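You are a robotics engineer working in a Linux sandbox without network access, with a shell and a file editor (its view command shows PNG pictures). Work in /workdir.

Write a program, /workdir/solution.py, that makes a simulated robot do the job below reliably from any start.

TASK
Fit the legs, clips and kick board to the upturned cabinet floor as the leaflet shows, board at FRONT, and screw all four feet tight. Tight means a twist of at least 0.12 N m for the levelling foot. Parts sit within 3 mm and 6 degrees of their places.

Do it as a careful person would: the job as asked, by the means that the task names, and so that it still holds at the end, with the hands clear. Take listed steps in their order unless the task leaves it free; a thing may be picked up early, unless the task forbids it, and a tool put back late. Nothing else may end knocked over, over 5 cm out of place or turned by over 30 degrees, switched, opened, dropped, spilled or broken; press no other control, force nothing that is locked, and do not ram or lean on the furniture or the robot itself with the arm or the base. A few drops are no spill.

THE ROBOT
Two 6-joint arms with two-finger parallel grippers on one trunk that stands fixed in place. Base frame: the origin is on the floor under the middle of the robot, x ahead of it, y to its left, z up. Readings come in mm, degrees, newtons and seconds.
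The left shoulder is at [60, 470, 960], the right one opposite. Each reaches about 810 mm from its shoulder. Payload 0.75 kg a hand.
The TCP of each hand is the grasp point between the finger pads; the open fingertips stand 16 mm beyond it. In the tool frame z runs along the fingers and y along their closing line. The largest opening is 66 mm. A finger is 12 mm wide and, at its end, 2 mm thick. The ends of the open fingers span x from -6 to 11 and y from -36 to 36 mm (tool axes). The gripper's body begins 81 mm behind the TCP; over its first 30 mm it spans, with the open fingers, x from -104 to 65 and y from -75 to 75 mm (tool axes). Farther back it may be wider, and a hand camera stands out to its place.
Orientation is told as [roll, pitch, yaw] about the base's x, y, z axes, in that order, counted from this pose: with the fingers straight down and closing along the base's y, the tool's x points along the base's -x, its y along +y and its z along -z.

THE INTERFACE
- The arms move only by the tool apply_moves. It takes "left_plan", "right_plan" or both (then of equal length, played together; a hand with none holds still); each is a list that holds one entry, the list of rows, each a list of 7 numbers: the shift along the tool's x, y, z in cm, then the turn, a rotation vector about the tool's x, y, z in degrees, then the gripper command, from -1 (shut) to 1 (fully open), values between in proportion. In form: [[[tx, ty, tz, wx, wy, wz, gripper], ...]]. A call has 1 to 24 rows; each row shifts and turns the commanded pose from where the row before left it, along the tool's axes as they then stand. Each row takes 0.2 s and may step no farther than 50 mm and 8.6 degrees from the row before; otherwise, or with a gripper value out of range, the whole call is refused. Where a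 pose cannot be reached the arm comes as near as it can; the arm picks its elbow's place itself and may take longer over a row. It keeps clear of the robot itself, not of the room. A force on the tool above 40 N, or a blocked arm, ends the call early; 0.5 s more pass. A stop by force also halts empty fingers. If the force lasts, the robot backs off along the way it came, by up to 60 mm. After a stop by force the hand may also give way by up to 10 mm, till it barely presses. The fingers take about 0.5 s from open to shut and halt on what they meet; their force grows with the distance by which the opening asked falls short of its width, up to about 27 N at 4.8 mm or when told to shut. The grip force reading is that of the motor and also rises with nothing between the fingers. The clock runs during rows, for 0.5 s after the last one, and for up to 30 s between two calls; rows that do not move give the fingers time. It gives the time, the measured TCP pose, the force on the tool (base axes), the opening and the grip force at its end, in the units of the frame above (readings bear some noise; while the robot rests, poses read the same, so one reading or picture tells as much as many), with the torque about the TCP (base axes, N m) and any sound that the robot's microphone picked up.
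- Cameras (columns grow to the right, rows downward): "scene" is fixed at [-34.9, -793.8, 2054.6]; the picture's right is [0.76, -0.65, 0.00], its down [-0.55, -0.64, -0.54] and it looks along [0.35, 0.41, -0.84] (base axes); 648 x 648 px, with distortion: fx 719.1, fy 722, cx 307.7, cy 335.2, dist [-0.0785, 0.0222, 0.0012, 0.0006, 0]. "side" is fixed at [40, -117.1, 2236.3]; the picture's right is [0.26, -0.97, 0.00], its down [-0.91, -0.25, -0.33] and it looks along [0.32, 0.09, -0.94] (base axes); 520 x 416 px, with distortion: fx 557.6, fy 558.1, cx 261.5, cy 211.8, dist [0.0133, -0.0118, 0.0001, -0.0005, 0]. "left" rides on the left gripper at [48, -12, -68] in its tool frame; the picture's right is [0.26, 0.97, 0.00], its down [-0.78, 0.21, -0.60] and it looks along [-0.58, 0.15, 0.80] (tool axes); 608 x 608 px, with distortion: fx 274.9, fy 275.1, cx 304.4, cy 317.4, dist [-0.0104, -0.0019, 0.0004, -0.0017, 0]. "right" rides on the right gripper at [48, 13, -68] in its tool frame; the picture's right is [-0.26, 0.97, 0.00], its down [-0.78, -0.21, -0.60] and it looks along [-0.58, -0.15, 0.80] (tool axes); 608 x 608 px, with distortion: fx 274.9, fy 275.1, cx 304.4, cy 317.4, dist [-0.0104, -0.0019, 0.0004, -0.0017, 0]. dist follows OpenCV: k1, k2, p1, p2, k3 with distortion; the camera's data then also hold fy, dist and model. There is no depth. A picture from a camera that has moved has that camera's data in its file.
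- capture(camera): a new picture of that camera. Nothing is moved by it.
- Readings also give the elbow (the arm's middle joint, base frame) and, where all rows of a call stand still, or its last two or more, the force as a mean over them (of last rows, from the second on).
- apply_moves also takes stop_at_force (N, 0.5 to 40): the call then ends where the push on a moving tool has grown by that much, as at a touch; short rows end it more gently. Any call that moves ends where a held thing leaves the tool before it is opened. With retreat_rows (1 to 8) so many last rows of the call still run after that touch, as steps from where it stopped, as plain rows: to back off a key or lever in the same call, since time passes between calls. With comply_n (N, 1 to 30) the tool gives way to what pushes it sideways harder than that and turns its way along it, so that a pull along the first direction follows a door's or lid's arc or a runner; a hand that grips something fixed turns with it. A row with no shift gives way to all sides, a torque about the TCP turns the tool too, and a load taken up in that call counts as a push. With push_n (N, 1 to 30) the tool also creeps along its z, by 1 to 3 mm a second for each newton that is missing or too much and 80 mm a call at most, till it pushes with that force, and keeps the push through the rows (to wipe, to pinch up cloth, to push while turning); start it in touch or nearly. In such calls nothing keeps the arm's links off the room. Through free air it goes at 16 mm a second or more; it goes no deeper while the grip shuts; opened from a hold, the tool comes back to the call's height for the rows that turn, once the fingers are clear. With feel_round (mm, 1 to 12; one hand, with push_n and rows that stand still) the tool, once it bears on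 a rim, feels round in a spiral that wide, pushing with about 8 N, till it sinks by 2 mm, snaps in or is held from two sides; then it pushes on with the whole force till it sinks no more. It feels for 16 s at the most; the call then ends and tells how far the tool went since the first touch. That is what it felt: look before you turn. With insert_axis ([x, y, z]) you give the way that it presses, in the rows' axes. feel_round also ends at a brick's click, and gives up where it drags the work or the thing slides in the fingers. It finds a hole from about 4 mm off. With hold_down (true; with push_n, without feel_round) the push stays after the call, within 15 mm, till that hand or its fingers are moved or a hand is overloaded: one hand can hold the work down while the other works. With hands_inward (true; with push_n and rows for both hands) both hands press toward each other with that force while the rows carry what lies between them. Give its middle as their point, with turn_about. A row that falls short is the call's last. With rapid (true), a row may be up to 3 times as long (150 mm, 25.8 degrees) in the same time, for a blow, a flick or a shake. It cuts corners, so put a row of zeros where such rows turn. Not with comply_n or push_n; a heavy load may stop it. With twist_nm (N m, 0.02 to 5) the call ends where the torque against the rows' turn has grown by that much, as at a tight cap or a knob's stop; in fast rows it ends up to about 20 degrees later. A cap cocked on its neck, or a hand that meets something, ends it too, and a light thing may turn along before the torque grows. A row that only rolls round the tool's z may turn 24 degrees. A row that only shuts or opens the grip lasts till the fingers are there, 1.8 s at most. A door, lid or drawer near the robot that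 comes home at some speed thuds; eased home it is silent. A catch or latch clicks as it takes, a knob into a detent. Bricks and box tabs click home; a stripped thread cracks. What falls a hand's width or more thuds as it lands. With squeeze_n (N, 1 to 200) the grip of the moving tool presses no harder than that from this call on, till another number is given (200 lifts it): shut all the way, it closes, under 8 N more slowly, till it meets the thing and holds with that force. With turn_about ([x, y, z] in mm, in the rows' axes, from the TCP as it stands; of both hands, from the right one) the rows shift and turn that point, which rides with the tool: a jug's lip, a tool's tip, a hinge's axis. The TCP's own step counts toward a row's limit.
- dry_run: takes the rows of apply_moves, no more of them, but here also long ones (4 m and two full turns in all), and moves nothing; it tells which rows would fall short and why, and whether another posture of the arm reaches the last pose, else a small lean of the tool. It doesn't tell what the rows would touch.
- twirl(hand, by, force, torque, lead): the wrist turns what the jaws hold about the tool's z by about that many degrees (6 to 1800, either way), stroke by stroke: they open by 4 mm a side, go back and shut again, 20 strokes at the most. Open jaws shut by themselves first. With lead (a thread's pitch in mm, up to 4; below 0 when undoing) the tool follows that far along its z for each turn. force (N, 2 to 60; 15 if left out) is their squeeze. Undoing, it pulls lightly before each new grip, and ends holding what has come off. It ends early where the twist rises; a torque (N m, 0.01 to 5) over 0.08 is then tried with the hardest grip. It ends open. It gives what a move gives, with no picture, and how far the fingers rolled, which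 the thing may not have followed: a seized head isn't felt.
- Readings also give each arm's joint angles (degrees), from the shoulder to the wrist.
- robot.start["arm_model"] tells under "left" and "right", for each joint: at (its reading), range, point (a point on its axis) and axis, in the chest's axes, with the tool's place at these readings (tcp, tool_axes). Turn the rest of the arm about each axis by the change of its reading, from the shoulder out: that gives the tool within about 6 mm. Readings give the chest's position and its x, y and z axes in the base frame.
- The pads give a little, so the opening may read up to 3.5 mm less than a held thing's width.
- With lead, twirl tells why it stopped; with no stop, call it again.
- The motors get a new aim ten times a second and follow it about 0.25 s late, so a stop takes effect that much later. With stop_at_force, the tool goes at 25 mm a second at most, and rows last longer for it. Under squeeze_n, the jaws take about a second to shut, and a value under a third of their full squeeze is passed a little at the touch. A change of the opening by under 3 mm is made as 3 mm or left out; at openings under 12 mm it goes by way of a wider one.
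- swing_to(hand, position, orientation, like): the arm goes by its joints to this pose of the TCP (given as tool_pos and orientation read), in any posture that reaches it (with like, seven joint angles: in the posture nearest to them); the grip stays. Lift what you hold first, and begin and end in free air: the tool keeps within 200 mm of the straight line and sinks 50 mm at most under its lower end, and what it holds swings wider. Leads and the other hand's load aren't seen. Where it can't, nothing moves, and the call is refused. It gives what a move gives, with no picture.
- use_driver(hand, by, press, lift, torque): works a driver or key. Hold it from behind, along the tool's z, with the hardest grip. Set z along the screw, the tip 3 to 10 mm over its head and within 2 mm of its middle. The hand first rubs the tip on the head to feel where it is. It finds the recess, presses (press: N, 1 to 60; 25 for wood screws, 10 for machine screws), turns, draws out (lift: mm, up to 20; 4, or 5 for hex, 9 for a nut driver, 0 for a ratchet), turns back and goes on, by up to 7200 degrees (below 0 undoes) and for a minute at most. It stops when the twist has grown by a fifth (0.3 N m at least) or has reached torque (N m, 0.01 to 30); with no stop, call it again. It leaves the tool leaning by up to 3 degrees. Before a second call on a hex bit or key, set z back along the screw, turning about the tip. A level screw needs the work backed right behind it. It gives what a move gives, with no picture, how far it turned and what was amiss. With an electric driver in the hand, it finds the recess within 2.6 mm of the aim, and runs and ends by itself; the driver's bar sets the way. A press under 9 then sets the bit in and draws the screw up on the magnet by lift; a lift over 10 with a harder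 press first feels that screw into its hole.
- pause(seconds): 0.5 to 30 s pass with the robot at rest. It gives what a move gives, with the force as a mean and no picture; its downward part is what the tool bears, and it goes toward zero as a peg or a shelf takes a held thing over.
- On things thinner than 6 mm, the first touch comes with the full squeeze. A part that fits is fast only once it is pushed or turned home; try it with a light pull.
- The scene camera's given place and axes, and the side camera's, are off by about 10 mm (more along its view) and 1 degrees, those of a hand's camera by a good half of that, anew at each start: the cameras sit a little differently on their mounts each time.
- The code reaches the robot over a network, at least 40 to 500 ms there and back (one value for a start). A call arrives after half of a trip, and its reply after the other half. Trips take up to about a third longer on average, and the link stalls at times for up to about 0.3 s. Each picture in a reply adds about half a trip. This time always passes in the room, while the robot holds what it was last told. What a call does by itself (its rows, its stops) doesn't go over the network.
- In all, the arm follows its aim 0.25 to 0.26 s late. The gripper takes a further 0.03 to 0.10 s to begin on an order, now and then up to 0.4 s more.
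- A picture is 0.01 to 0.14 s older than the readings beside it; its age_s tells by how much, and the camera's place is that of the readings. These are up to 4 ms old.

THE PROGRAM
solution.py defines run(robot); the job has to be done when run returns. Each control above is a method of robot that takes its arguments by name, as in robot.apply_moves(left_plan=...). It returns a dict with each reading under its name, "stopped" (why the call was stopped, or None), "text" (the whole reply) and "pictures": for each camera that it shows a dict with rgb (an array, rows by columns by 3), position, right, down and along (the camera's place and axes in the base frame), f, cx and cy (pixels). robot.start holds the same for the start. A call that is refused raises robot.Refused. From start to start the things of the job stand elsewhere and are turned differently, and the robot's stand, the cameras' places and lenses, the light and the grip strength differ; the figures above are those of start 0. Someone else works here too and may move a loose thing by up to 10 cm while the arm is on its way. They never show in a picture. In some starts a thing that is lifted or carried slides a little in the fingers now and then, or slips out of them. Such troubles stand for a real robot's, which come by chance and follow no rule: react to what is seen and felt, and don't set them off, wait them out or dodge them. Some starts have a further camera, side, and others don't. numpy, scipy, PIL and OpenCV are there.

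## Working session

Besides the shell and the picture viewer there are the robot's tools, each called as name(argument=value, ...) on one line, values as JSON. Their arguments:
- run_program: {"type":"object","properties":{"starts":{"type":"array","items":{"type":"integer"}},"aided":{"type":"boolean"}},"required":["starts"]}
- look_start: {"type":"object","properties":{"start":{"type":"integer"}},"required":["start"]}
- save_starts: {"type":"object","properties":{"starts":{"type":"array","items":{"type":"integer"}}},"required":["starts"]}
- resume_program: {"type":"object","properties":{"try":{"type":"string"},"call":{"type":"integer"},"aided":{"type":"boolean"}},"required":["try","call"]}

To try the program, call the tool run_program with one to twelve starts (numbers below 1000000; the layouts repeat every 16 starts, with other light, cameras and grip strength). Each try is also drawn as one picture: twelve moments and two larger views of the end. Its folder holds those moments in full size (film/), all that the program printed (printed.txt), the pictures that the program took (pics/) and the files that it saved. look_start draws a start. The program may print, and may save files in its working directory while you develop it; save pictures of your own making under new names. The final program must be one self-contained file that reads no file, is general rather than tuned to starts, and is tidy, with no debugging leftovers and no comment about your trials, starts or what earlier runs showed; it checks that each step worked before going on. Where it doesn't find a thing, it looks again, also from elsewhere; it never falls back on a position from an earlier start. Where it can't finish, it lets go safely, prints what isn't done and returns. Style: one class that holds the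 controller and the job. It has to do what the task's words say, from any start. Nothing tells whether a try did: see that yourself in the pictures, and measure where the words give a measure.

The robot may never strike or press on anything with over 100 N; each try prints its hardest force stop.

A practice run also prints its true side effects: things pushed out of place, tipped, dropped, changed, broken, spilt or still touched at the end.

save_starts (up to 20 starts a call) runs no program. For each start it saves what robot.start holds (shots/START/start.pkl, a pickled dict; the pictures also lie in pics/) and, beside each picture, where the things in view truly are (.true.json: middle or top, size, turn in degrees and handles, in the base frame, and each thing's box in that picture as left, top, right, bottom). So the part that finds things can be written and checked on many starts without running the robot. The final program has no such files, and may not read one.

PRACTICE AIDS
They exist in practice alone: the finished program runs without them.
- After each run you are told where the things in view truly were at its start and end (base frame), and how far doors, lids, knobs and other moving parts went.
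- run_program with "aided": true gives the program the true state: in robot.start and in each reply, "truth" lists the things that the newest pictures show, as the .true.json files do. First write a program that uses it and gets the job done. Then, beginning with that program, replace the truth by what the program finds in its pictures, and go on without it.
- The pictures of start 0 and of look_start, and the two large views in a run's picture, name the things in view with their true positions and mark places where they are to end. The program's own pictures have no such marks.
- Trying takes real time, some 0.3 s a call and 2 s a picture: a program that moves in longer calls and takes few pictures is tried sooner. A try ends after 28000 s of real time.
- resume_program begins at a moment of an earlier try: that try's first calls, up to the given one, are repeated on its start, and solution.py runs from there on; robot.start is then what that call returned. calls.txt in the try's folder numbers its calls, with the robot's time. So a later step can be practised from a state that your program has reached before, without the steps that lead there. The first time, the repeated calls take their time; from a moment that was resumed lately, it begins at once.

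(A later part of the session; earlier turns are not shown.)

```bash
cd /workdir; cat src/40_state.py src/50_motion.py
```

```text
# ---------------------------------------------------------------- the controller and the job

class Setback(Exception):
    """A step that didn't work out."""


# Spread of an arm's errors: shift of its base, offsets of its joints, their flex under gravity,
# a fixed twist of the tool, and a twist that changes from place to place.
LOCAL_SPREAD = np.array([1.0, 1.0, 1.0, 0.25, 0.25, 0.25])
ARM_SPREAD = np.r_[3, 3, 3, 1, 1.2, 1.5, 2, 2, 2, 0.7, 0.7, 1.5, 2, 2, 2, 1, 1, 1, LOCAL_SPREAD]

# How far one picture is trusted: the weight of an edge point, the least error that it leaves in
# a thing's pose, the fewest points that count and the least share of them that must fit.
EDGE_WEIGHT = 1.0
SHAPE_SPREAD = np.array([0.15, 0.15, 0.25, 0.15, 0.15, 0.15])
FEW_POINTS, POOR_FIT, GOOD_FIT = 20, 0.35, 0.68

# How many things of each kind there are, in the order in which they are looked for.
COUNTS = dict(panel=1, board=1, leg=4, foot=4, clip=2)

# By how much a thing may have moved, along level axes: unnoticed between two looks, when pushed,
# when it came to lean on something, when it sank in the fingers and when it tipped on its pins.
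AT_REST, PUSHED = (0.1, 0.1, 0, 0, 0, 0.05), (7, 7, 0, 0, 0, 4)
LEANING, SUNK, TIPPED = (6, 6, 5, 12, 12, 8), (0.1, 0.1, 7, 0.3, 0.3, 0.1), (2.5, 2, 1, 0.5, 3.5, 1.2)

# The same along the tool's axes: unnoticed in the fingers, and when it slid there.
HELD, SLID = (0.1, 0.02, 0.1, 0.05, 0.2, 0.05), (4, 0.2, 4, 0.5, 8, 0.5)

# How closely each part keeps to its place once it is in.
SEATED = dict(leg=(0.3, 0.3, 0.1, 0.3, 0.3, 1), clip=(0.6, 0.6, 0.1, 0.3, 0.3, 20),
              board=(3, 5, 0.1, 0.5, 0.1, 3), foot=(0.5, 0.5, 3, 0.5, 0.5, 1000))

# By how much a clip or the board may have moved while other parts were put in.
DISTURBED = dict(clip=(0.5, 0.5, 0.3, 0.5, 0.5, 5), board=(1.5, 1.5, 0.5, 0.3, 0.5, 0.5))

# Poses from which the left hand, and mirrored the right one, views the table: place, heading, tilt.
SURVEY = [((400, 170, 1020), -30, -5), ((470, 330, 990), -15, 5), ((520, 220, 970), -10, 25),
          ((420, 80, 980), 0, 20)]
SEARCH = SURVEY + [((x, y, 990), -10, 0) for y in (100, 230, 360, 490) for x in (380, 490, 570) if x - y < 450]

# Where a part is tried when it doesn't go in as seen: shifts (mm) and turns (degrees).
RETRIES = [(0, 0, 0), (0, 0, 0), (0, 0, 1), (0, 0, -1), (1, 0, 0), (-1, 0, 0), (0, 1, 0), (0, -1, 0)]

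# The squeezes (N) that run a foot down and that tighten it, at which the pads slip before the
# panel turns, and the twist (N m) that tells that it is tight.
RUNNING, TIGHTENING, TIGHT = 8, 11, 0.2

# How many setbacks a step may have.
PATIENCE = 8


class Fitter:
    def __init__(self, robot):
        self.robot, self.reading = robot, robot.start
        self.covariance = np.zeros((0, 0))
        self.things, self.disproved, self.bare = [], [], np.zeros(GRID.shape[:2], np.uint8)
        self.lost_at = self.sought_at = MIDDLE
        self.surveyed = False
        self.arms = [self.new_arm(side) for side in ('left', 'right')]
        self.steps = [Record(kind=kind, name=' '.join(socket + (kind,)), place=seat(kind, socket), thing=None,
                             done=False, failures=0, tried=[]) for kind, socket in ORDER]

    # ------------------------------------------------------------ what is known

    def new_slots(self, spread):
        start = len(self.covariance)
        self.covariance = np.pad(self.covariance, (0, len(spread)))
        self.covariance[start:, start:] = np.diag(np.square(spread))
        return slice(start, start + len(spread))

    def new_arm(self, side):
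        start = self.robot.start
        shoulder = np.add(start['chest position'], start['arm_model'][side]['point'][1])
        mount = inv(self.read_pose(side)) @ read_picture(start['pictures'][side]).told
        return Record(kind='arm', side=side, shoulder=shoulder, slots=self.new_slots(ARM_SPREAD),
                      errors=np.zeros(len(ARM_SPREAD)), q=inverse(shoulder, self.read_pose(side)),
                      told_mount=mount, mount=mount, command=None, opening=FULL_OPENING, held=None,
                      trim=np.zeros(6), outward=np.sign(shoulder[1]), parked=False)

    def new_thing(self, kind, T, spread, parent=None):
        """A thing at pose T on its parent: the room (None), the panel or an arm."""
        thing = Record(kind=kind, slots=self.new_slots(spread), parent=parent, local=T, fitted=False,
                       share=0.0, points=0, trust=0.0, doubt=0, votes=np.zeros(len(SPINS.get(kind, ()))))
        self.things.append(thing)
        return thing

    def forget(self, thing):
        self.lost_at = self.pose_of(thing)[:2, 3]
        self.things = [other for other in self.things if other is not thing]

    def snapshot(self):
        return (self.covariance.copy(), list(self.things),
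                [(body, dict(vars(body))) for body in self.arms + self.things])

    def restore(self, snapshot):
        self.covariance, self.things = snapshot[0].copy(), list(snapshot[1])
        for body, fields in snapshot[2]:
            vars(body).update(fields)

    def knows(self, thing):
        return any(thing is other for other in self.things)

    def all_of(self, kind):
        return [thing for thing in self.things if thing.kind == kind]

    @property
    def panel(self):
        return self.all_of('panel')[0]

    @property
    def board_step(self):
        return next(step for step in self.steps if step.kind == 'board')

    @property
    def clip_steps(self):
        return [step for step in self.steps if step.kind == 'clip']

    def read_pose(self, side):
        axes = Rotation.from_euler('xyz', self.reading[side + '_orientation'], degrees=True)
        return pose(self.reading[side + '_tool_pos'], axes.as_matrix() @ FINGERS_DOWN)

    def true_tool(self, arm, q, errors=None):
        e = arm.errors if errors is None else errors
        q = q + e[3:9]
        q[[1, 2, 4]] += e[9:12] * levers(arm.shoulder, q, 120)[[1, 2, 4]] / (0.5, 0.3, 0.08)
        return forward(arm.shoulder + e[:3], q) @ twist(e[12:18] + e[18:])

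    def joints_for(self, arm, T):
        """The joint readings at which the tool truly has this pose."""
        q = inverse(arm.shoulder, T, REACH)
        for _ in range(3):
            q = inverse(arm.shoulder, T @ inv(self.true_tool(arm, q)) @ forward(arm.shoulder, q), REACH)
        return q

    def pose_of(self, body):
        if body.kind == 'arm':
            return self.true_tool(body, body.q)
        return body.local if body.parent is None else self.pose_of(body.parent) @ body.local

    def errors_of(self, body):
        """The twist of a body in its own frame for each unit of the filter's state."""
        E = np.zeros((6, len(self.covariance)))
        if body.kind == 'arm':
            back = inv(self.pose_of(body))
            E[:, body.slots] = np.transpose([
                untwist(back @ self.true_tool(body, body.q, body.errors + step)) / 0.01
                for step in 0.01 * np.eye(len(body.errors))])
        else:
            E[:, body.slots] = np.eye(6)
            if body.parent is not None:
                E += adjoint(inv(body.local)) @ self.errors_of(body.parent)
        return E

    def errors_between(self, thing, other):
        """The same for a thing as it is seen from another body, or from the room."""
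        if other is None:
            return self.errors_of(thing)
        return (self.errors_of(thing)
                - adjoint(inv(self.pose_of(thing)) @ self.pose_of(other)) @ self.errors_of(other))

    def nudge(self, change):
        for arm in self.arms:
            arm.errors = arm.errors + change[arm.slots]
        for thing in self.things:
            thing.local = thing.local @ twist(change[thing.slots])

    def loosen(self, thing, spread, axes=None):
        """The thing may have moved by about this much, along level axes or the given ones."""
        T = self.pose_of(thing)
        turn = adjoint(inv(T) @ (upright(T[:3, 3], yaw_of(T)) if axes is None else axes))
        self.covariance[thing.slots, thing.slots] += turn @ np.diag(np.square(spread)) @ turn.T

    def sag(self, thing, depth):
        """Takes the thing to have sunk in the fingers by about this much."""
        thing.local = inv(self.pose_of(thing.parent)) @ raised(self.pose_of(thing), -depth)
        self.loosen(thing, SUNK)
        self.loosen(thing, np.multiply(SLID, depth / 80), self.pose_of(thing.parent))

    def tip(self, board, angle):
        """Takes the board to have tipped in its place by about this angle."""
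        board.local = tipped(angle)
        self.loosen(board, TIPPED)

    def pin(self, board):
        """Takes the board to stand on the panel with its pins in the eyes of the clips."""
        self.loosen(board, (4, 4, 2, 2, 2, 1))
        self.lay(board, self.board_step.place, 0.2)
        for step in self.clip_steps:
            point = (PIN, step.place[1, 3], 0)
            self.constrain(board, lambda T, clip: (apply(T, point) - apply(clip, (-EYE, 0, 0)))[:2], (0.6, 0.6),
                           step.thing)

    def reparent(self, thing, parent):
        change = np.eye(len(self.covariance))
        change[thing.slots] = self.errors_between(thing, parent)
        T = self.pose_of(thing)
        thing.parent, thing.local = parent, T if parent is None else inv(self.pose_of(parent)) @ T
        self.covariance = change @ self.covariance @ change.T

    def turn(self, thing, angle):
        """Takes the thing to be turned about its own axis by about this angle."""
        change, turn = np.eye(len(self.covariance)), upright((0, 0, 0), angle)
        change[thing.slots, thing.slots] = adjoint(inv(turn))
        thing.local, self.covariance = thing.local @ turn, change @ self.covariance @ change.T
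        thing.votes = np.roll(thing.votes, -round(angle / SPINS[thing.kind][1]))
        if thing.kind != 'board':
            self.loosen(thing, (0.3, 0.3, 0, 0, 0, 4), self.pose_of(thing))

    def constrain(self, thing, misses, spread, *others):
        """Takes in that these functions of the thing's pose on its parent, and of others' poses, are about zero."""
        poses = [body.local for body in (thing, *others)]
        now = np.array(misses(*poses))
        H = np.zeros((len(now), len(self.covariance)))
        for k, body in enumerate((thing, *others)):
            H[:, body.slots] = np.transpose([(misses(*poses[:k], poses[k] @ twist(step), *poses[k + 1:]) - now) / 0.01
                                             for step in 0.01 * np.eye(6)])
        P = self.covariance
        gain = P @ H.T @ np.linalg.inv(H @ P @ H.T + np.diag(np.square(spread)))
        self.covariance = P - gain @ H @ P
        self.nudge(-gain @ now)

    def lay(self, thing, T, spread=0.1):
        """Takes in that the thing rests at the height and tilt of this pose on its parent."""
        tilt = 0.002 if stands(T) else 0.03
        self.constrain(thing, lambda U: U[2] - T[2], (tilt, tilt, tilt, spread if stands(T) else 1.0))

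    def moved_to(self, arm, read):
        """Takes in a new reading; the farther the arm went, the less of its local error stays."""
        step = untwist(inv(forward(arm.shoulder, arm.q)) @ read)
        kept = np.exp(-np.linalg.norm(step[:3]) / 150 - np.linalg.norm(step[3:]) / 30 - 0.01)
        local = slice(arm.slots.stop - 6, arm.slots.stop)
        arm.q = inverse(arm.shoulder, read)
        arm.errors[-6:] *= kept
        self.covariance[local] *= kept
        self.covariance[:, local] *= kept
        self.covariance[local, local] += (1 - kept ** 2) * np.diag(LOCAL_SPREAD ** 2)

    # ------------------------------------------------------------ moving

    def note(self, arm, reply):
        self.reading = reply
        self.moved_to(arm, self.read_pose(arm.side))

    def width(self, arm):
        return self.reading[arm.side + '_width']

    def slack(self, arm, q, sense=0, push=0):
        """By how much the joints' aims must lead them: against sag, friction and a push down."""
        lever = levers(arm.shoulder, q, 120)
        lead = SAG * lever + (FRICTION + FRICTION_BY_LOAD * np.abs(lever)) * sense
        weight = PARTS[arm.held.kind].weight if arm.held else 0
        return lead + (push - weight) * levers(arm.shoulder, q) / STIFFNESS

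    def command_for(self, arm, aim):
        T = forward(arm.shoulder, aim)
        return pose(T[:3, 3] + arm.trim[:3], twist(arm.trim)[:3, :3] @ T[:3, :3])

    def take_over(self, arm, push=0):
        """Makes the commanded pose known by commanding the pose that the arm has."""
        T = self.command_for(arm, arm.q + self.slack(arm, arm.q, push=push))
        angles = Rotation.from_matrix(T[:3, :3] @ FINGERS_DOWN).as_euler('xyz', degrees=True)
        arm.command = T
        try:
            self.note(arm, self.robot.swing_to(hand=arm.side, position=T[:3, 3].tolist(),
                                               orientation=angles.tolist()))
        except self.robot.Refused:
            arm.command = self.read_pose(arm.side)

    def send(self, arm, steps, halts=0, **options):
        """Commands pairs of joint aims (None: as before) and finger opening; tells why, if the robot
        broke off. A stretched arm goes slowly, and goes on if its own friction reads as a force."""
        rows, owners, arm.parked = [], [], False
        for owner, (aim, opening) in enumerate(steps):
            start, goal = arm.command, arm.command if aim is None else self.command_for(arm, aim)
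            step, pace = untwist(inv(start) @ goal), 49 if aim is None else np.interp(aim[2], (38, 62), (12, 49))
            count = int(max(np.linalg.norm(step[:3]) / pace, np.linalg.norm(step[3:]) / 8.5)) + 1
            for k in range(1, count + 1):
                T = between(start, goal, k / count)
                row = untwist(inv(arm.command) @ T) / (10, 10, 10, 1, 1, 1)
                rows.append(row.tolist() + [float(2 * opening / FULL_OPENING - 1)])
                owners.append(owner)
                arm.command, arm.opening = T, opening
        for k in range(0, len(rows), 24):
            self.note(arm, self.robot.apply_moves(**{arm.side + '_plan': [rows[k:k + 24]]}, **options))
            stopped = self.reading['stopped'] or ''
            why = stopped or next((key for key in self.reading if 'out of reach' in key), '')
            if why:
                self.take_over(arm, 4 if 'torque grew' in stopped else 0)
            self.check_grip(arm)
            row = re.search(r'row (\d+)', stopped)
            if row and halts < 20 and ('left the tool' in stopped or 'force' in stopped and arm.q[2] < 58):
                return self.send(arm, steps[owners[max(k + int(row[1]) - 2, 0)]:], halts + 1, **options)
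            if stopped and 'torque grew' not in stopped:
                raise Setback(stopped.split(';')[0])
            if why:
                return why
        return ''

    def check_grip(self, arm):
        thing = arm.held
        if thing and self.width(arm) < PARTS[thing.kind].widths[0]:
            arm.held, thing.doubt = None, 1
            self.forget(thing)
            raise Setback(f'a {thing.kind} slipped out of the fingers')

    def aims(self, arm, path, push=0):
        """Aims that lead the joints along a path, and the way that each joint went last."""
        aims, start, sense = [], arm.q, np.zeros(6)
        for q in path:
            going = np.abs(q - start) > 0.04
            sense, start = np.where(going, np.sign(q - start), sense), np.where(going, q, start)
            aims.append(q + self.slack(arm, q, sense, push))
        return aims, sense

    def follow(self, arm, path, opening=None):
        """Moves along joint positions and rests at the last; the fingers open first."""
        opening = arm.opening if opening is None else opening
        aims = [arm.q + self.slack(arm, arm.q)] * 3 * (opening > arm.opening) + self.aims(arm, path)[0]
        aims += [None, path[-1] + self.slack(arm, path[-1])]
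        self.send(arm, [(aim, opening) for aim in aims])

    def bear_on(self, arm, path, push, **options):
        """Moves along joint positions with a push down and keeps a little of it at the end, where a
        joint that sprang back would lift what the fingers hold."""
        aims, sense = self.aims(arm, path, push)
        lowering = sense * (sense * levers(arm.shoulder, path[-1]) > 0)
        aims += [None, path[-1] + self.slack(arm, path[-1], lowering, 1)]
        return self.send(arm, [(aim, arm.opening) for aim in aims], **options)

    def line(self, arm, start, goal, step=30):
        """Joint positions along a straight move of the tool."""
        move = untwist(inv(start) @ goal)
        count = int(max(np.linalg.norm(move[:3]) / step, np.linalg.norm(move[3:]) / 6)) + 1
        return [self.joints_for(arm, between(start, goal, k / count)) for k in range(1, count + 1)]

    def arc(self, arm, start, goal):
        """Joint positions along a move in which all joints turn evenly."""
        poses = [forward(arm.shoulder, q) for q in np.linspace(start, goal, 9)]
        steps = np.array([untwist(inv(A) @ B) for A, B in zip(poses, poses[1:])])
        longest = 8 * np.linalg.norm(steps.reshape(-1, 2, 3), axis=2).max(0)
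        count = int(max(*longest / (40, 7), np.abs(goal - start).max() / 12)) + 1
        return list(np.linspace(start, goal, count + 1)[1:])

    def relax(self, arm):
        """Takes the push off whatever the hand touches."""
        self.send(arm, [(arm.q + self.slack(arm, arm.q), arm.opening), (None, arm.opening)])

    def set_fingers(self, arm, opening, rows=3, **options):
        self.send(arm, [(None, opening)] * rows, **options)

    def check_reach(self, arm, T):
        if np.linalg.norm(self.true_tool(arm, self.joints_for(arm, T))[:3, 3] - T[:3, 3]) > 3:
            raise Setback('the hand cannot reach the place')

    def shift(self, arm, T, step=30):
        self.follow(arm, self.line(arm, self.pose_of(arm), T, step))

    def miss(self, arm, T):
        """How far the tool is from a pose: sideways, upward and in angle."""
        now = self.pose_of(arm)
        return (np.linalg.norm(now[:2, 3] - T[:2, 3]), now[2, 3] - T[2, 3],
                np.linalg.norm(untwist(inv(now) @ T)[3:]))

    def dip(self, arm, start, T):
        """Joint positions that come down to a pose in the same way each time."""
        outward = unit((T[:3, 3] - arm.shoulder) * (1, 1, 0))
        above = pose(2.5 * np.cross((0, 0, 1), outward) + (0, 0, 7)) @ T
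        there = self.line(arm, start, above, 10)
        return there + there[-1:] + self.line(arm, above, T, 4)

    def trim(self, arm, T):
        """Shifts the arm's commands by half of what the tool still lacks to a pose."""
        now = self.pose_of(arm)
        lack = np.r_[T[:3, 3] - now[:3, 3], untwist(T @ inv(now))[3:]]
        limit = np.array([6, 6, 6, 1.5, 1.5, 1.5])
        arm.trim = np.clip(arm.trim + 0.5 * np.clip(lack, -limit / 2, limit / 2), -limit, limit)

    def settle(self, arm, T, sideways=0.8, upward=2.0, angle=1.0):
        """Brings the soft joints truly to a pose: the same dip misses it alike each time."""
        self.check_reach(arm, T)
        for k, ease in enumerate((1, 1, 1, 1, 1.5, 2, 2.5, 3, 3.5)):
            if k > 1:
                self.trim(arm, T)
            if k:
                self.follow(arm, self.dip(arm, self.pose_of(arm), T))
            log('   settle', np.array(self.miss(arm, T)), arm.trim)
            if (np.abs(self.miss(arm, T)) < np.multiply((sideways, upward, angle), ease)).all():
                return
        raise Setback('the hand is held up')

    def guide(self, arm, T):
        """Brings the tool nearer to a pose without lifting it."""
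        for _ in range(4):
            self.shift(arm, T, 4)
            if self.miss(arm, T)[0] < 1:
                return
            self.trim(arm, T)

    def sink(self, arm, T, up=(0, 0, 1)):
        """Goes down to a pose in stages, so that anything in the way is met gently."""
        height = self.miss(arm, T)[1]
        for left in np.linspace(height, 0, int(abs(height) / 24) + 2)[1:]:
            self.shift(arm, raised(T, left, up), 10)
            if self.miss(arm, T)[1] > left + 6:
                self.shift(arm, raised(T, left, up), 10)
            if self.miss(arm, T)[1] > left + 6:
                raise Setback('something is in the way of the hand')

    def rise(self, arm, height):
        self.shift(arm, raised(self.pose_of(arm), height), 10)

    def press(self, arm, T, force):
        """Sinks to a pose and pushes there with about this force; gives the height that is left."""
        path = self.line(arm, self.pose_of(arm), T, 4)
        aims, sense = self.aims(arm, path)
        pushes = np.linspace(0, force, int(force / 3) + 2)[1:].tolist() + [force] * 2
        aims += [path[-1] + self.slack(arm, path[-1], sense, push) for push in pushes]
        self.send(arm, [(aim, arm.opening) for aim in aims])
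        log('   pressed', np.array(self.miss(arm, T)), self.reading[arm.side + '_force'])
        return self.miss(arm, T)[1]
```

```bash
cd /workdir; cat src/60_seeing.py
```

```text
    # ------------------------------------------------------------ seeing

    def capture(self, arm):
        view = read_picture(self.robot.capture(camera=arm.side)['pictures'][arm.side])
        view.read, view.opening = view.told @ inv(arm.told_mount), self.width(arm)
        return view

    def camera(self, arm):
        return self.pose_of(arm) @ arm.mount

    def scene(self, arm, things=None):
        back = inv(self.camera(arm))
        return [(thing.kind, back @ self.pose_of(thing)) for thing in (self.things if things is None else things)]

    def outline(self, arm, view, thing):
        """The thing's pose in the camera and its visible edges."""
        others = [other for other in self.things if other is not thing and (other.fitted or not other.doubt)]
        scene = self.scene(arm, [thing] + others) + [('table', inv(self.camera(arm)) @ pose((0, 0, TABLE_Z)))]
        return scene[0][1], contour(view, scene, 0)

    def correct(self, arm, view, chosen):
        """Moves all poses until the outlines of the chosen things fit, and notes how well they do."""
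        size = len(self.covariance)
        change, spread, visible = np.zeros(size), self.covariance, []
        for thing in chosen:
            T, outline = self.outline(arm, view, thing)
            thing.points = 0
            if len(outline.points) < FEW_POINTS:
                continue
            J, E = twist_rows(edge_rows(view, T, outline, 1), T), self.errors_between(thing, arm)
            visible.append(Record(thing=thing, errors=E))
            S = E @ spread @ E.T
            if np.mean((J @ S * J).sum(1)) > 1.5 ** 2:
                step, support = align(view, T, outline, 2 * S)
                if support > 0.25:
                    A = 30 * J.T @ J / len(J)
                    gain = spread @ E.T @ np.linalg.solve(np.eye(6) + A @ S, A)
                    self.nudge(gain @ step)
                    change, spread = change + gain @ step, spread - gain @ E @ spread
        for k, reach in enumerate((4, 4, 3, 2.5, 2.5, 2.5)):
            information, pull = np.zeros((size, size)), np.zeros(size)
            for item, (_, T) in zip(visible, self.scene(arm, [item.thing for item in visible])):
                if k % 3 == 0:
                    item.outline, item.thing.points = self.outline(arm, view, item.thing)[1], 0
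                if len(item.outline.points) >= FEW_POINTS:
                    rows, E = edge_rows(view, T, item.outline, reach), item.errors
                    J = twist_rows(rows, T)
                    weighted = J.T * rows.weight * EDGE_WEIGHT
                    limit = np.linalg.inv(np.eye(6) + weighted @ J * SHAPE_SPREAD ** 2)
                    information += E.T @ limit @ weighted @ J @ E
                    pull -= E.T @ limit @ weighted @ rows.miss
                    item.thing.share, item.thing.points = rows.fits.mean(), len(J)
            spread = np.linalg.solve(np.eye(size) + self.covariance @ information, self.covariance)
            step = spread @ (pull + information @ change) - change
            self.nudge(step)
            change += step
        self.covariance = (spread + spread.T) / 2

    def fit(self, arm, view):
        """Corrects the filter by a picture, leaving out the things that don't fit it."""
        before, chosen, poor = self.snapshot(), self.things, []
        while True:
            self.correct(arm, view, chosen)
            worse = [(thing, thing.share, thing.points) for thing in chosen if self.missed(thing)]
            if not worse:
                return
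            chosen, poor = [thing for thing in chosen if self.seen(thing)], poor + worse
            self.restore(before)
            for thing in self.things:
                thing.points = 0
            for thing, share, points in poor:
                thing.share, thing.points = share, points

    def seen(self, thing):
        return thing.points > 0 and thing.share >= POOR_FIT

    def missed(self, thing):
        return thing.points > 0 and thing.share < POOR_FIT

    def merit(self, arm, view, thing):
        """Edge points that fit count for a pose, and those that don't count against it."""
        T, outline = self.outline(arm, view, thing)
        return (edge_rows(view, T, outline, 2.5).fits - 0.6).sum() if len(outline.points) else 0.0

    def best_turn(self, arm, view, thing):
        """Adds up, look by look, how well a part's edges fit at each turn about its own axis;
        gives the turn at which they fit clearly better, else 0."""
        start, angles, votes = thing.local, SPINS[thing.kind], thing.votes
        for k, angle in enumerate(angles):
            thing.local = start @ upright((0, 0, 0), angle)
            votes[k] += self.merit(arm, view, thing)
        thing.local = start
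        votes[:] = np.maximum(votes - votes.max(), -15)
        return wrapped(angles[np.argmax(votes)], PARTS[thing.kind].period) if votes[0] < -2 else 0

    def floor(self):
        """The height of the table or the panel at each cell of the grid."""
        height = np.full(GRID.shape[:2], TABLE_Z)
        for panel in self.all_of('panel'):
            local = apply(inv(self.pose_of(panel)), np.dstack([GRID, height]))
            height[(np.abs(local[..., :2]) < BOUNDS['panel'].high[:2]).all(2)] += PANEL_TOP
        return height

    def try_seed(self, arm, view, kind, T):
        """Adds a thing near pose T if its outline fits the picture there; a first board has a rest."""
        before, board, fallen = self.snapshot(), kind == 'board', self.may_have_fallen(kind, T[:2, 3])
        thing = self.new_thing(kind, inv(self.pose_of(arm)) @ T, (3, 7 if board else 3, 3, 5, 5, 4), arm)
        self.loosen(thing, (0, 0, 25, 0, 0, 0), facing(T[:3, 3], self.camera(arm)[:3, 3]))
        self.loosen(thing, np.multiply((3, 3, 0, 0, 0, 8), not stands(T)))
        self.reparent(thing, None)
        self.lay(thing, T, 6 if board else 0.05)
        new = [thing]
        if board and not self.all_of('rest'):
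            new.append(self.new_thing('rest', pose((0, 0, -REST_HEIGHT)), (1, 2, 0.1, 0, 0, 0.5), thing))
            self.reparent(new[1], None)
            self.constrain(new[1], lambda U: [U[2, 3] - TABLE_Z], [0.1])
        prior = self.snapshot()
        self.correct(arm, view, new)
        turn = kind in SPINS and thing.points and thing.share > 0.25 and self.best_turn(arm, view, thing)
        if turn:
            turn += yaw_of(inv(T) @ thing.local)
            self.restore(prior)
            self.turn(thing, turn)
            self.correct(arm, view, new)
        for _ in range(2 * (fallen and thing.share > 0.3)):
            flat, merit = self.snapshot(), self.merit(arm, view, thing)
            self.loosen(thing, LEANING)
            self.correct(arm, view, [thing])
            if self.merit(arm, view, thing) < merit + 0.15 * max(thing.points, 60):
                self.restore(flat)
                break
        log('    seed', kind, T[:2, 3], thing.share, thing.points)
        found = self.pose_of(thing)
        needed = GOOD_FIT + 0.1 * sum(np.linalg.norm(found[:3, 3] - other[:3, 3]) < 20
                                      and found[:3, 2] @ other[:3, 2] > 0.8 for other in self.disproved)
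        if thing.points >= 50 and thing.share > needed and (kind != 'foot' or self.like_foot(arm, view, thing)):
            thing.trust = thing.share
            return thing
        self.restore(before)

    def rating(self, arm, view, kind, T):
        """How well such a thing would fit the picture near pose T."""
        before = self.snapshot()
        thing = self.may_stand(kind, T) and self.try_seed(arm, view, kind, T)
        self.restore(before)
        return (thing.share - 0.6) * thing.points if thing else 0

    def like_foot(self, arm, view, foot):
        """A foot's top is plain, but for the hollow that shows when it stands on its head."""
        T = self.pose_of(foot)
        top = np.vstack([ring(radius, [FOOT_HEIGHT * stands(T)], radius // 2 + 3) for radius in (3, 10, 17)])
        return abs(T[2, 2]) < 0.7 or is_plain(view, apply(inv(self.camera(arm)) @ T, top)) == stands(T)

    def map_table(self, view, camera):
        """Notes where the table shows; gives how much each pixel looks like each material."""
        likeness = likenesses(view, camera)
        self.bare |= on_grid(view, camera, likeness['table'], TABLE_Z, 0) > 0.7
        return likeness

    def find(self, arm, view, kinds):
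        """Looks for more things of these kinds; each takes the place of one that was missed."""
        likeness = self.map_table(view, self.camera(arm))
        for kind in kinds:
            poses = list(self.candidates(arm, view, likeness, kind))
            if not all(map(stands, poses)):
                poses.sort(key=lambda T: -self.rating(arm, view, kind, T))
            for T in poses:
                if sum(thing.doubt == 0 for thing in self.all_of(kind)) >= COUNTS[kind] + (COUNTS[kind] > 1):
                    break
                thing = self.may_stand(kind, T) and self.try_seed(arm, view, kind, T)
                if thing:
                    self.welcome(thing)

    def suggested(self, arm, view, likeness, kind, stance):
        """The poses in this stance at which the colours suggest one more such thing."""
        known = [thing for thing in self.things if thing.doubt == 0 and (thing.kind != 'panel' or kind == 'board')]
        leaflets = [('leaflet', T @ LEAFLET) for _, T in self.scene(arm, self.all_of('panel'))]
        mask = covered(view, self.scene(arm, known) + leaflets) & (kind != 'panel')
        masked = {material: np.where(mask, UNSEEN, image) for material, image in likeness.items()}
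        floor = np.full(GRID.shape[:2], TABLE_Z) if kind in ('panel', 'board') else self.floor()
        return seeds(view, self.camera(arm), masked, kind, floor, stance)[:COUNTS[kind] + 2]

    def candidates(self, arm, view, likeness, kind):
        """Poses at which to try such a thing: standing, and after a setback also at its empty seats
        and fallen near where one was lost."""
        for T in self.suggested(arm, view, likeness, kind, np.eye(4)):
            yield raised(T, REST_HEIGHT * (kind == 'board'))
        for step in self.steps:
            if step.failures and step.kind == kind and step.thing is None and self.all_of('panel'):
                for place in map(tipped, (0, 12, 24)) if kind == 'board' else [step.place]:
                    yield self.pose_of(self.panel) @ place
        for stance in FALLEN[kind].poses if kind in FALLEN and self.may_have_fallen(kind, self.lost_at) else ():
            for T in self.suggested(arm, view, likeness, kind, stance):
                if self.may_have_fallen(kind, T[:2, 3]):
                    yield T
                    yield T @ inv(stance) @ upright((0, 0, 0), 180) @ stance

    def may_have_fallen(self, kind, place):
        return (kind in PARTS and kind in self.lacking() and any(step.failures for step in self.steps)
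                and np.linalg.norm(place - self.lost_at) < 400)

    def may_stand(self, kind, T):
        """Whether a thing can be there: not inside another one, and over the table, whose far
        part may be lost in glare."""
        middle = apply(T, [(0, 0, 30 if T[2, 3] > TABLE_Z + PANEL_TOP + 2 and stands(T) else 12)])
        inside = [gaps(thing.kind, self.pose_of(thing), middle)[0] < 8 for thing in self.things
                  if thing.doubt == 0 and thing.kind != 'rest' and (thing.kind == kind or not thing.fitted)]
        margin = max(cv2.pointPolygonTest(self.table(), (middle[0, 0] - back, middle[0, 1]), True) for back in (0, 150))
        return kind == 'panel' or (margin > -10 or kind == 'clip') and not any(inside)

    def welcome(self, thing):
        """Lets a newly found thing replace the nearest one of its kind that was missed."""
        T = self.pose_of(thing)
        rivals = sorted(((np.linalg.norm(self.pose_of(other)[:2, 3] - T[:2, 3]), k, other)
                         for k, other in enumerate(self.all_of(thing.kind)) if other.doubt and not other.fitted))
        if rivals and (rivals[0][0] < 30 or len(self.all_of(thing.kind)) > COUNTS[thing.kind]):
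            for child in self.things:
                if child.parent is rivals[0][2]:
                    child.parent = thing
            self.forget(rivals[0][2])

    def reconsider(self, arm, view, prior, thing, gain, change):
        """Fits the picture anew after a change to the prior, which stays if the thing gains that much."""
        unchanged, merit = self.snapshot(), self.merit(arm, view, thing)
        self.restore(prior)
        change()
        changed = self.snapshot()
        self.fit(arm, view)
        log('    again', thing.kind, gain, merit, self.merit(arm, view, thing), thing.share)
        if self.seen(thing) and thing.share > 0.55 and self.merit(arm, view, thing) > merit + gain:
            return changed
        self.restore(unchanged)
        return prior

    def possible_moves(self, arm, thing):
        """How the thing may have moved, each after the share of fitting points below which that is
        tried and the share that it must gain."""
        loosen, sag = partial(self.loosen, thing), partial(self.sag, thing)
        if thing is arm.held:
            return [(0.85, 0.1, partial(sag, 0)), (0.55, 0.3, partial(loosen, SLID, self.pose_of(arm))),
                    (0.55, 0.3, partial(sag, 20)), (0.55, 0.3, partial(sag, 40))]
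        moves, board = [], thing.kind == 'board'
        if board and thing.parent and thing.parent.kind == 'panel' and self.near_seat(thing):
            if not thing.fitted and all(step.thing for step in self.clip_steps):
                moves.append((np.inf, -0.1, partial(self.pin, thing)))
            moves += [(0.55, 0.2, partial(self.tip, thing, angle)) for angle in (3, 10, 18, 26)]
        if not thing.fitted:
            moves.append((0.8 if board else GOOD_FIT, 0.15, partial(loosen, PUSHED)))
            if thing.kind in PARTS and any(step.failures for step in self.steps):
                moves.append((0.55, 0.3, partial(loosen, LEANING)))
        return moves

    def study(self, arm, view, search=()):
        """Takes in a picture: follows the things that moved a little and looks for those that are gone."""
        self.moved_to(arm, view.read)
        hide_fingers(view, arm.mount, view.opening)
        loose = [thing for thing in self.things if not thing.fitted]
        for thing in loose:
            self.loosen(thing, *((HELD, self.pose_of(arm)) if thing is arm.held else (AT_REST,)))
        prior = self.snapshot()
        self.fit(arm, view)
        for thing in self.things:
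            sure = thing.kind != 'leg' and thing is arm.held or thing.kind == 'clip' and thing.share > 0.85
            if thing.kind in SPINS and thing.points and not (sure or thing.fitted):
                turn = self.best_turn(arm, view, thing)
                if turn:
                    prior = self.reconsider(arm, view, prior, thing, -1, partial(self.turn, thing, turn))
            for share, gain, move in self.possible_moves(arm, thing):
                if thing.points >= 30 and thing.share < share:
                    prior = self.reconsider(arm, view, prior, thing, gain * max(thing.points, 45), move)
        for thing in self.things:
            if self.seen(thing):
                thing.doubt = 0
                thing.trust += min(thing.points / 200, 0.4) * (thing.share - thing.trust)
            elif thing.points >= 40 and np.linalg.norm(self.scene(arm, [thing])[0][1][:3, 3]) < 330:
                thing.doubt, self.lost_at = thing.doubt + 1, self.pose_of(thing)[:2, 3]
        gone = {thing.kind for thing in loose if thing.doubt and thing.points and thing is not arm.held}
        kinds = [kind for kind in COUNTS if kind in gone or kind in search]
        if kinds:
            self.find(arm, view, kinds)
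        for thing in loose:
            if thing.doubt > 3 and thing.kind in PARTS and thing is not arm.held:
                self.forget(thing)
        view.slopes.clear()

    def look(self, arm, search=(), at_panel=False):
        """Takes in a new picture. No plan holds if the panel has moved far, or is missed where it matters."""
        before = apply(self.pose_of(self.panel), HULLS['panel'])
        self.study(arm, self.capture(arm), search)
        moved = np.abs(apply(self.pose_of(self.panel), HULLS['panel']) - before).max()
        if moved > 15 or at_panel and self.panel.doubt:
            raise Setback('the panel is not where it was')
```

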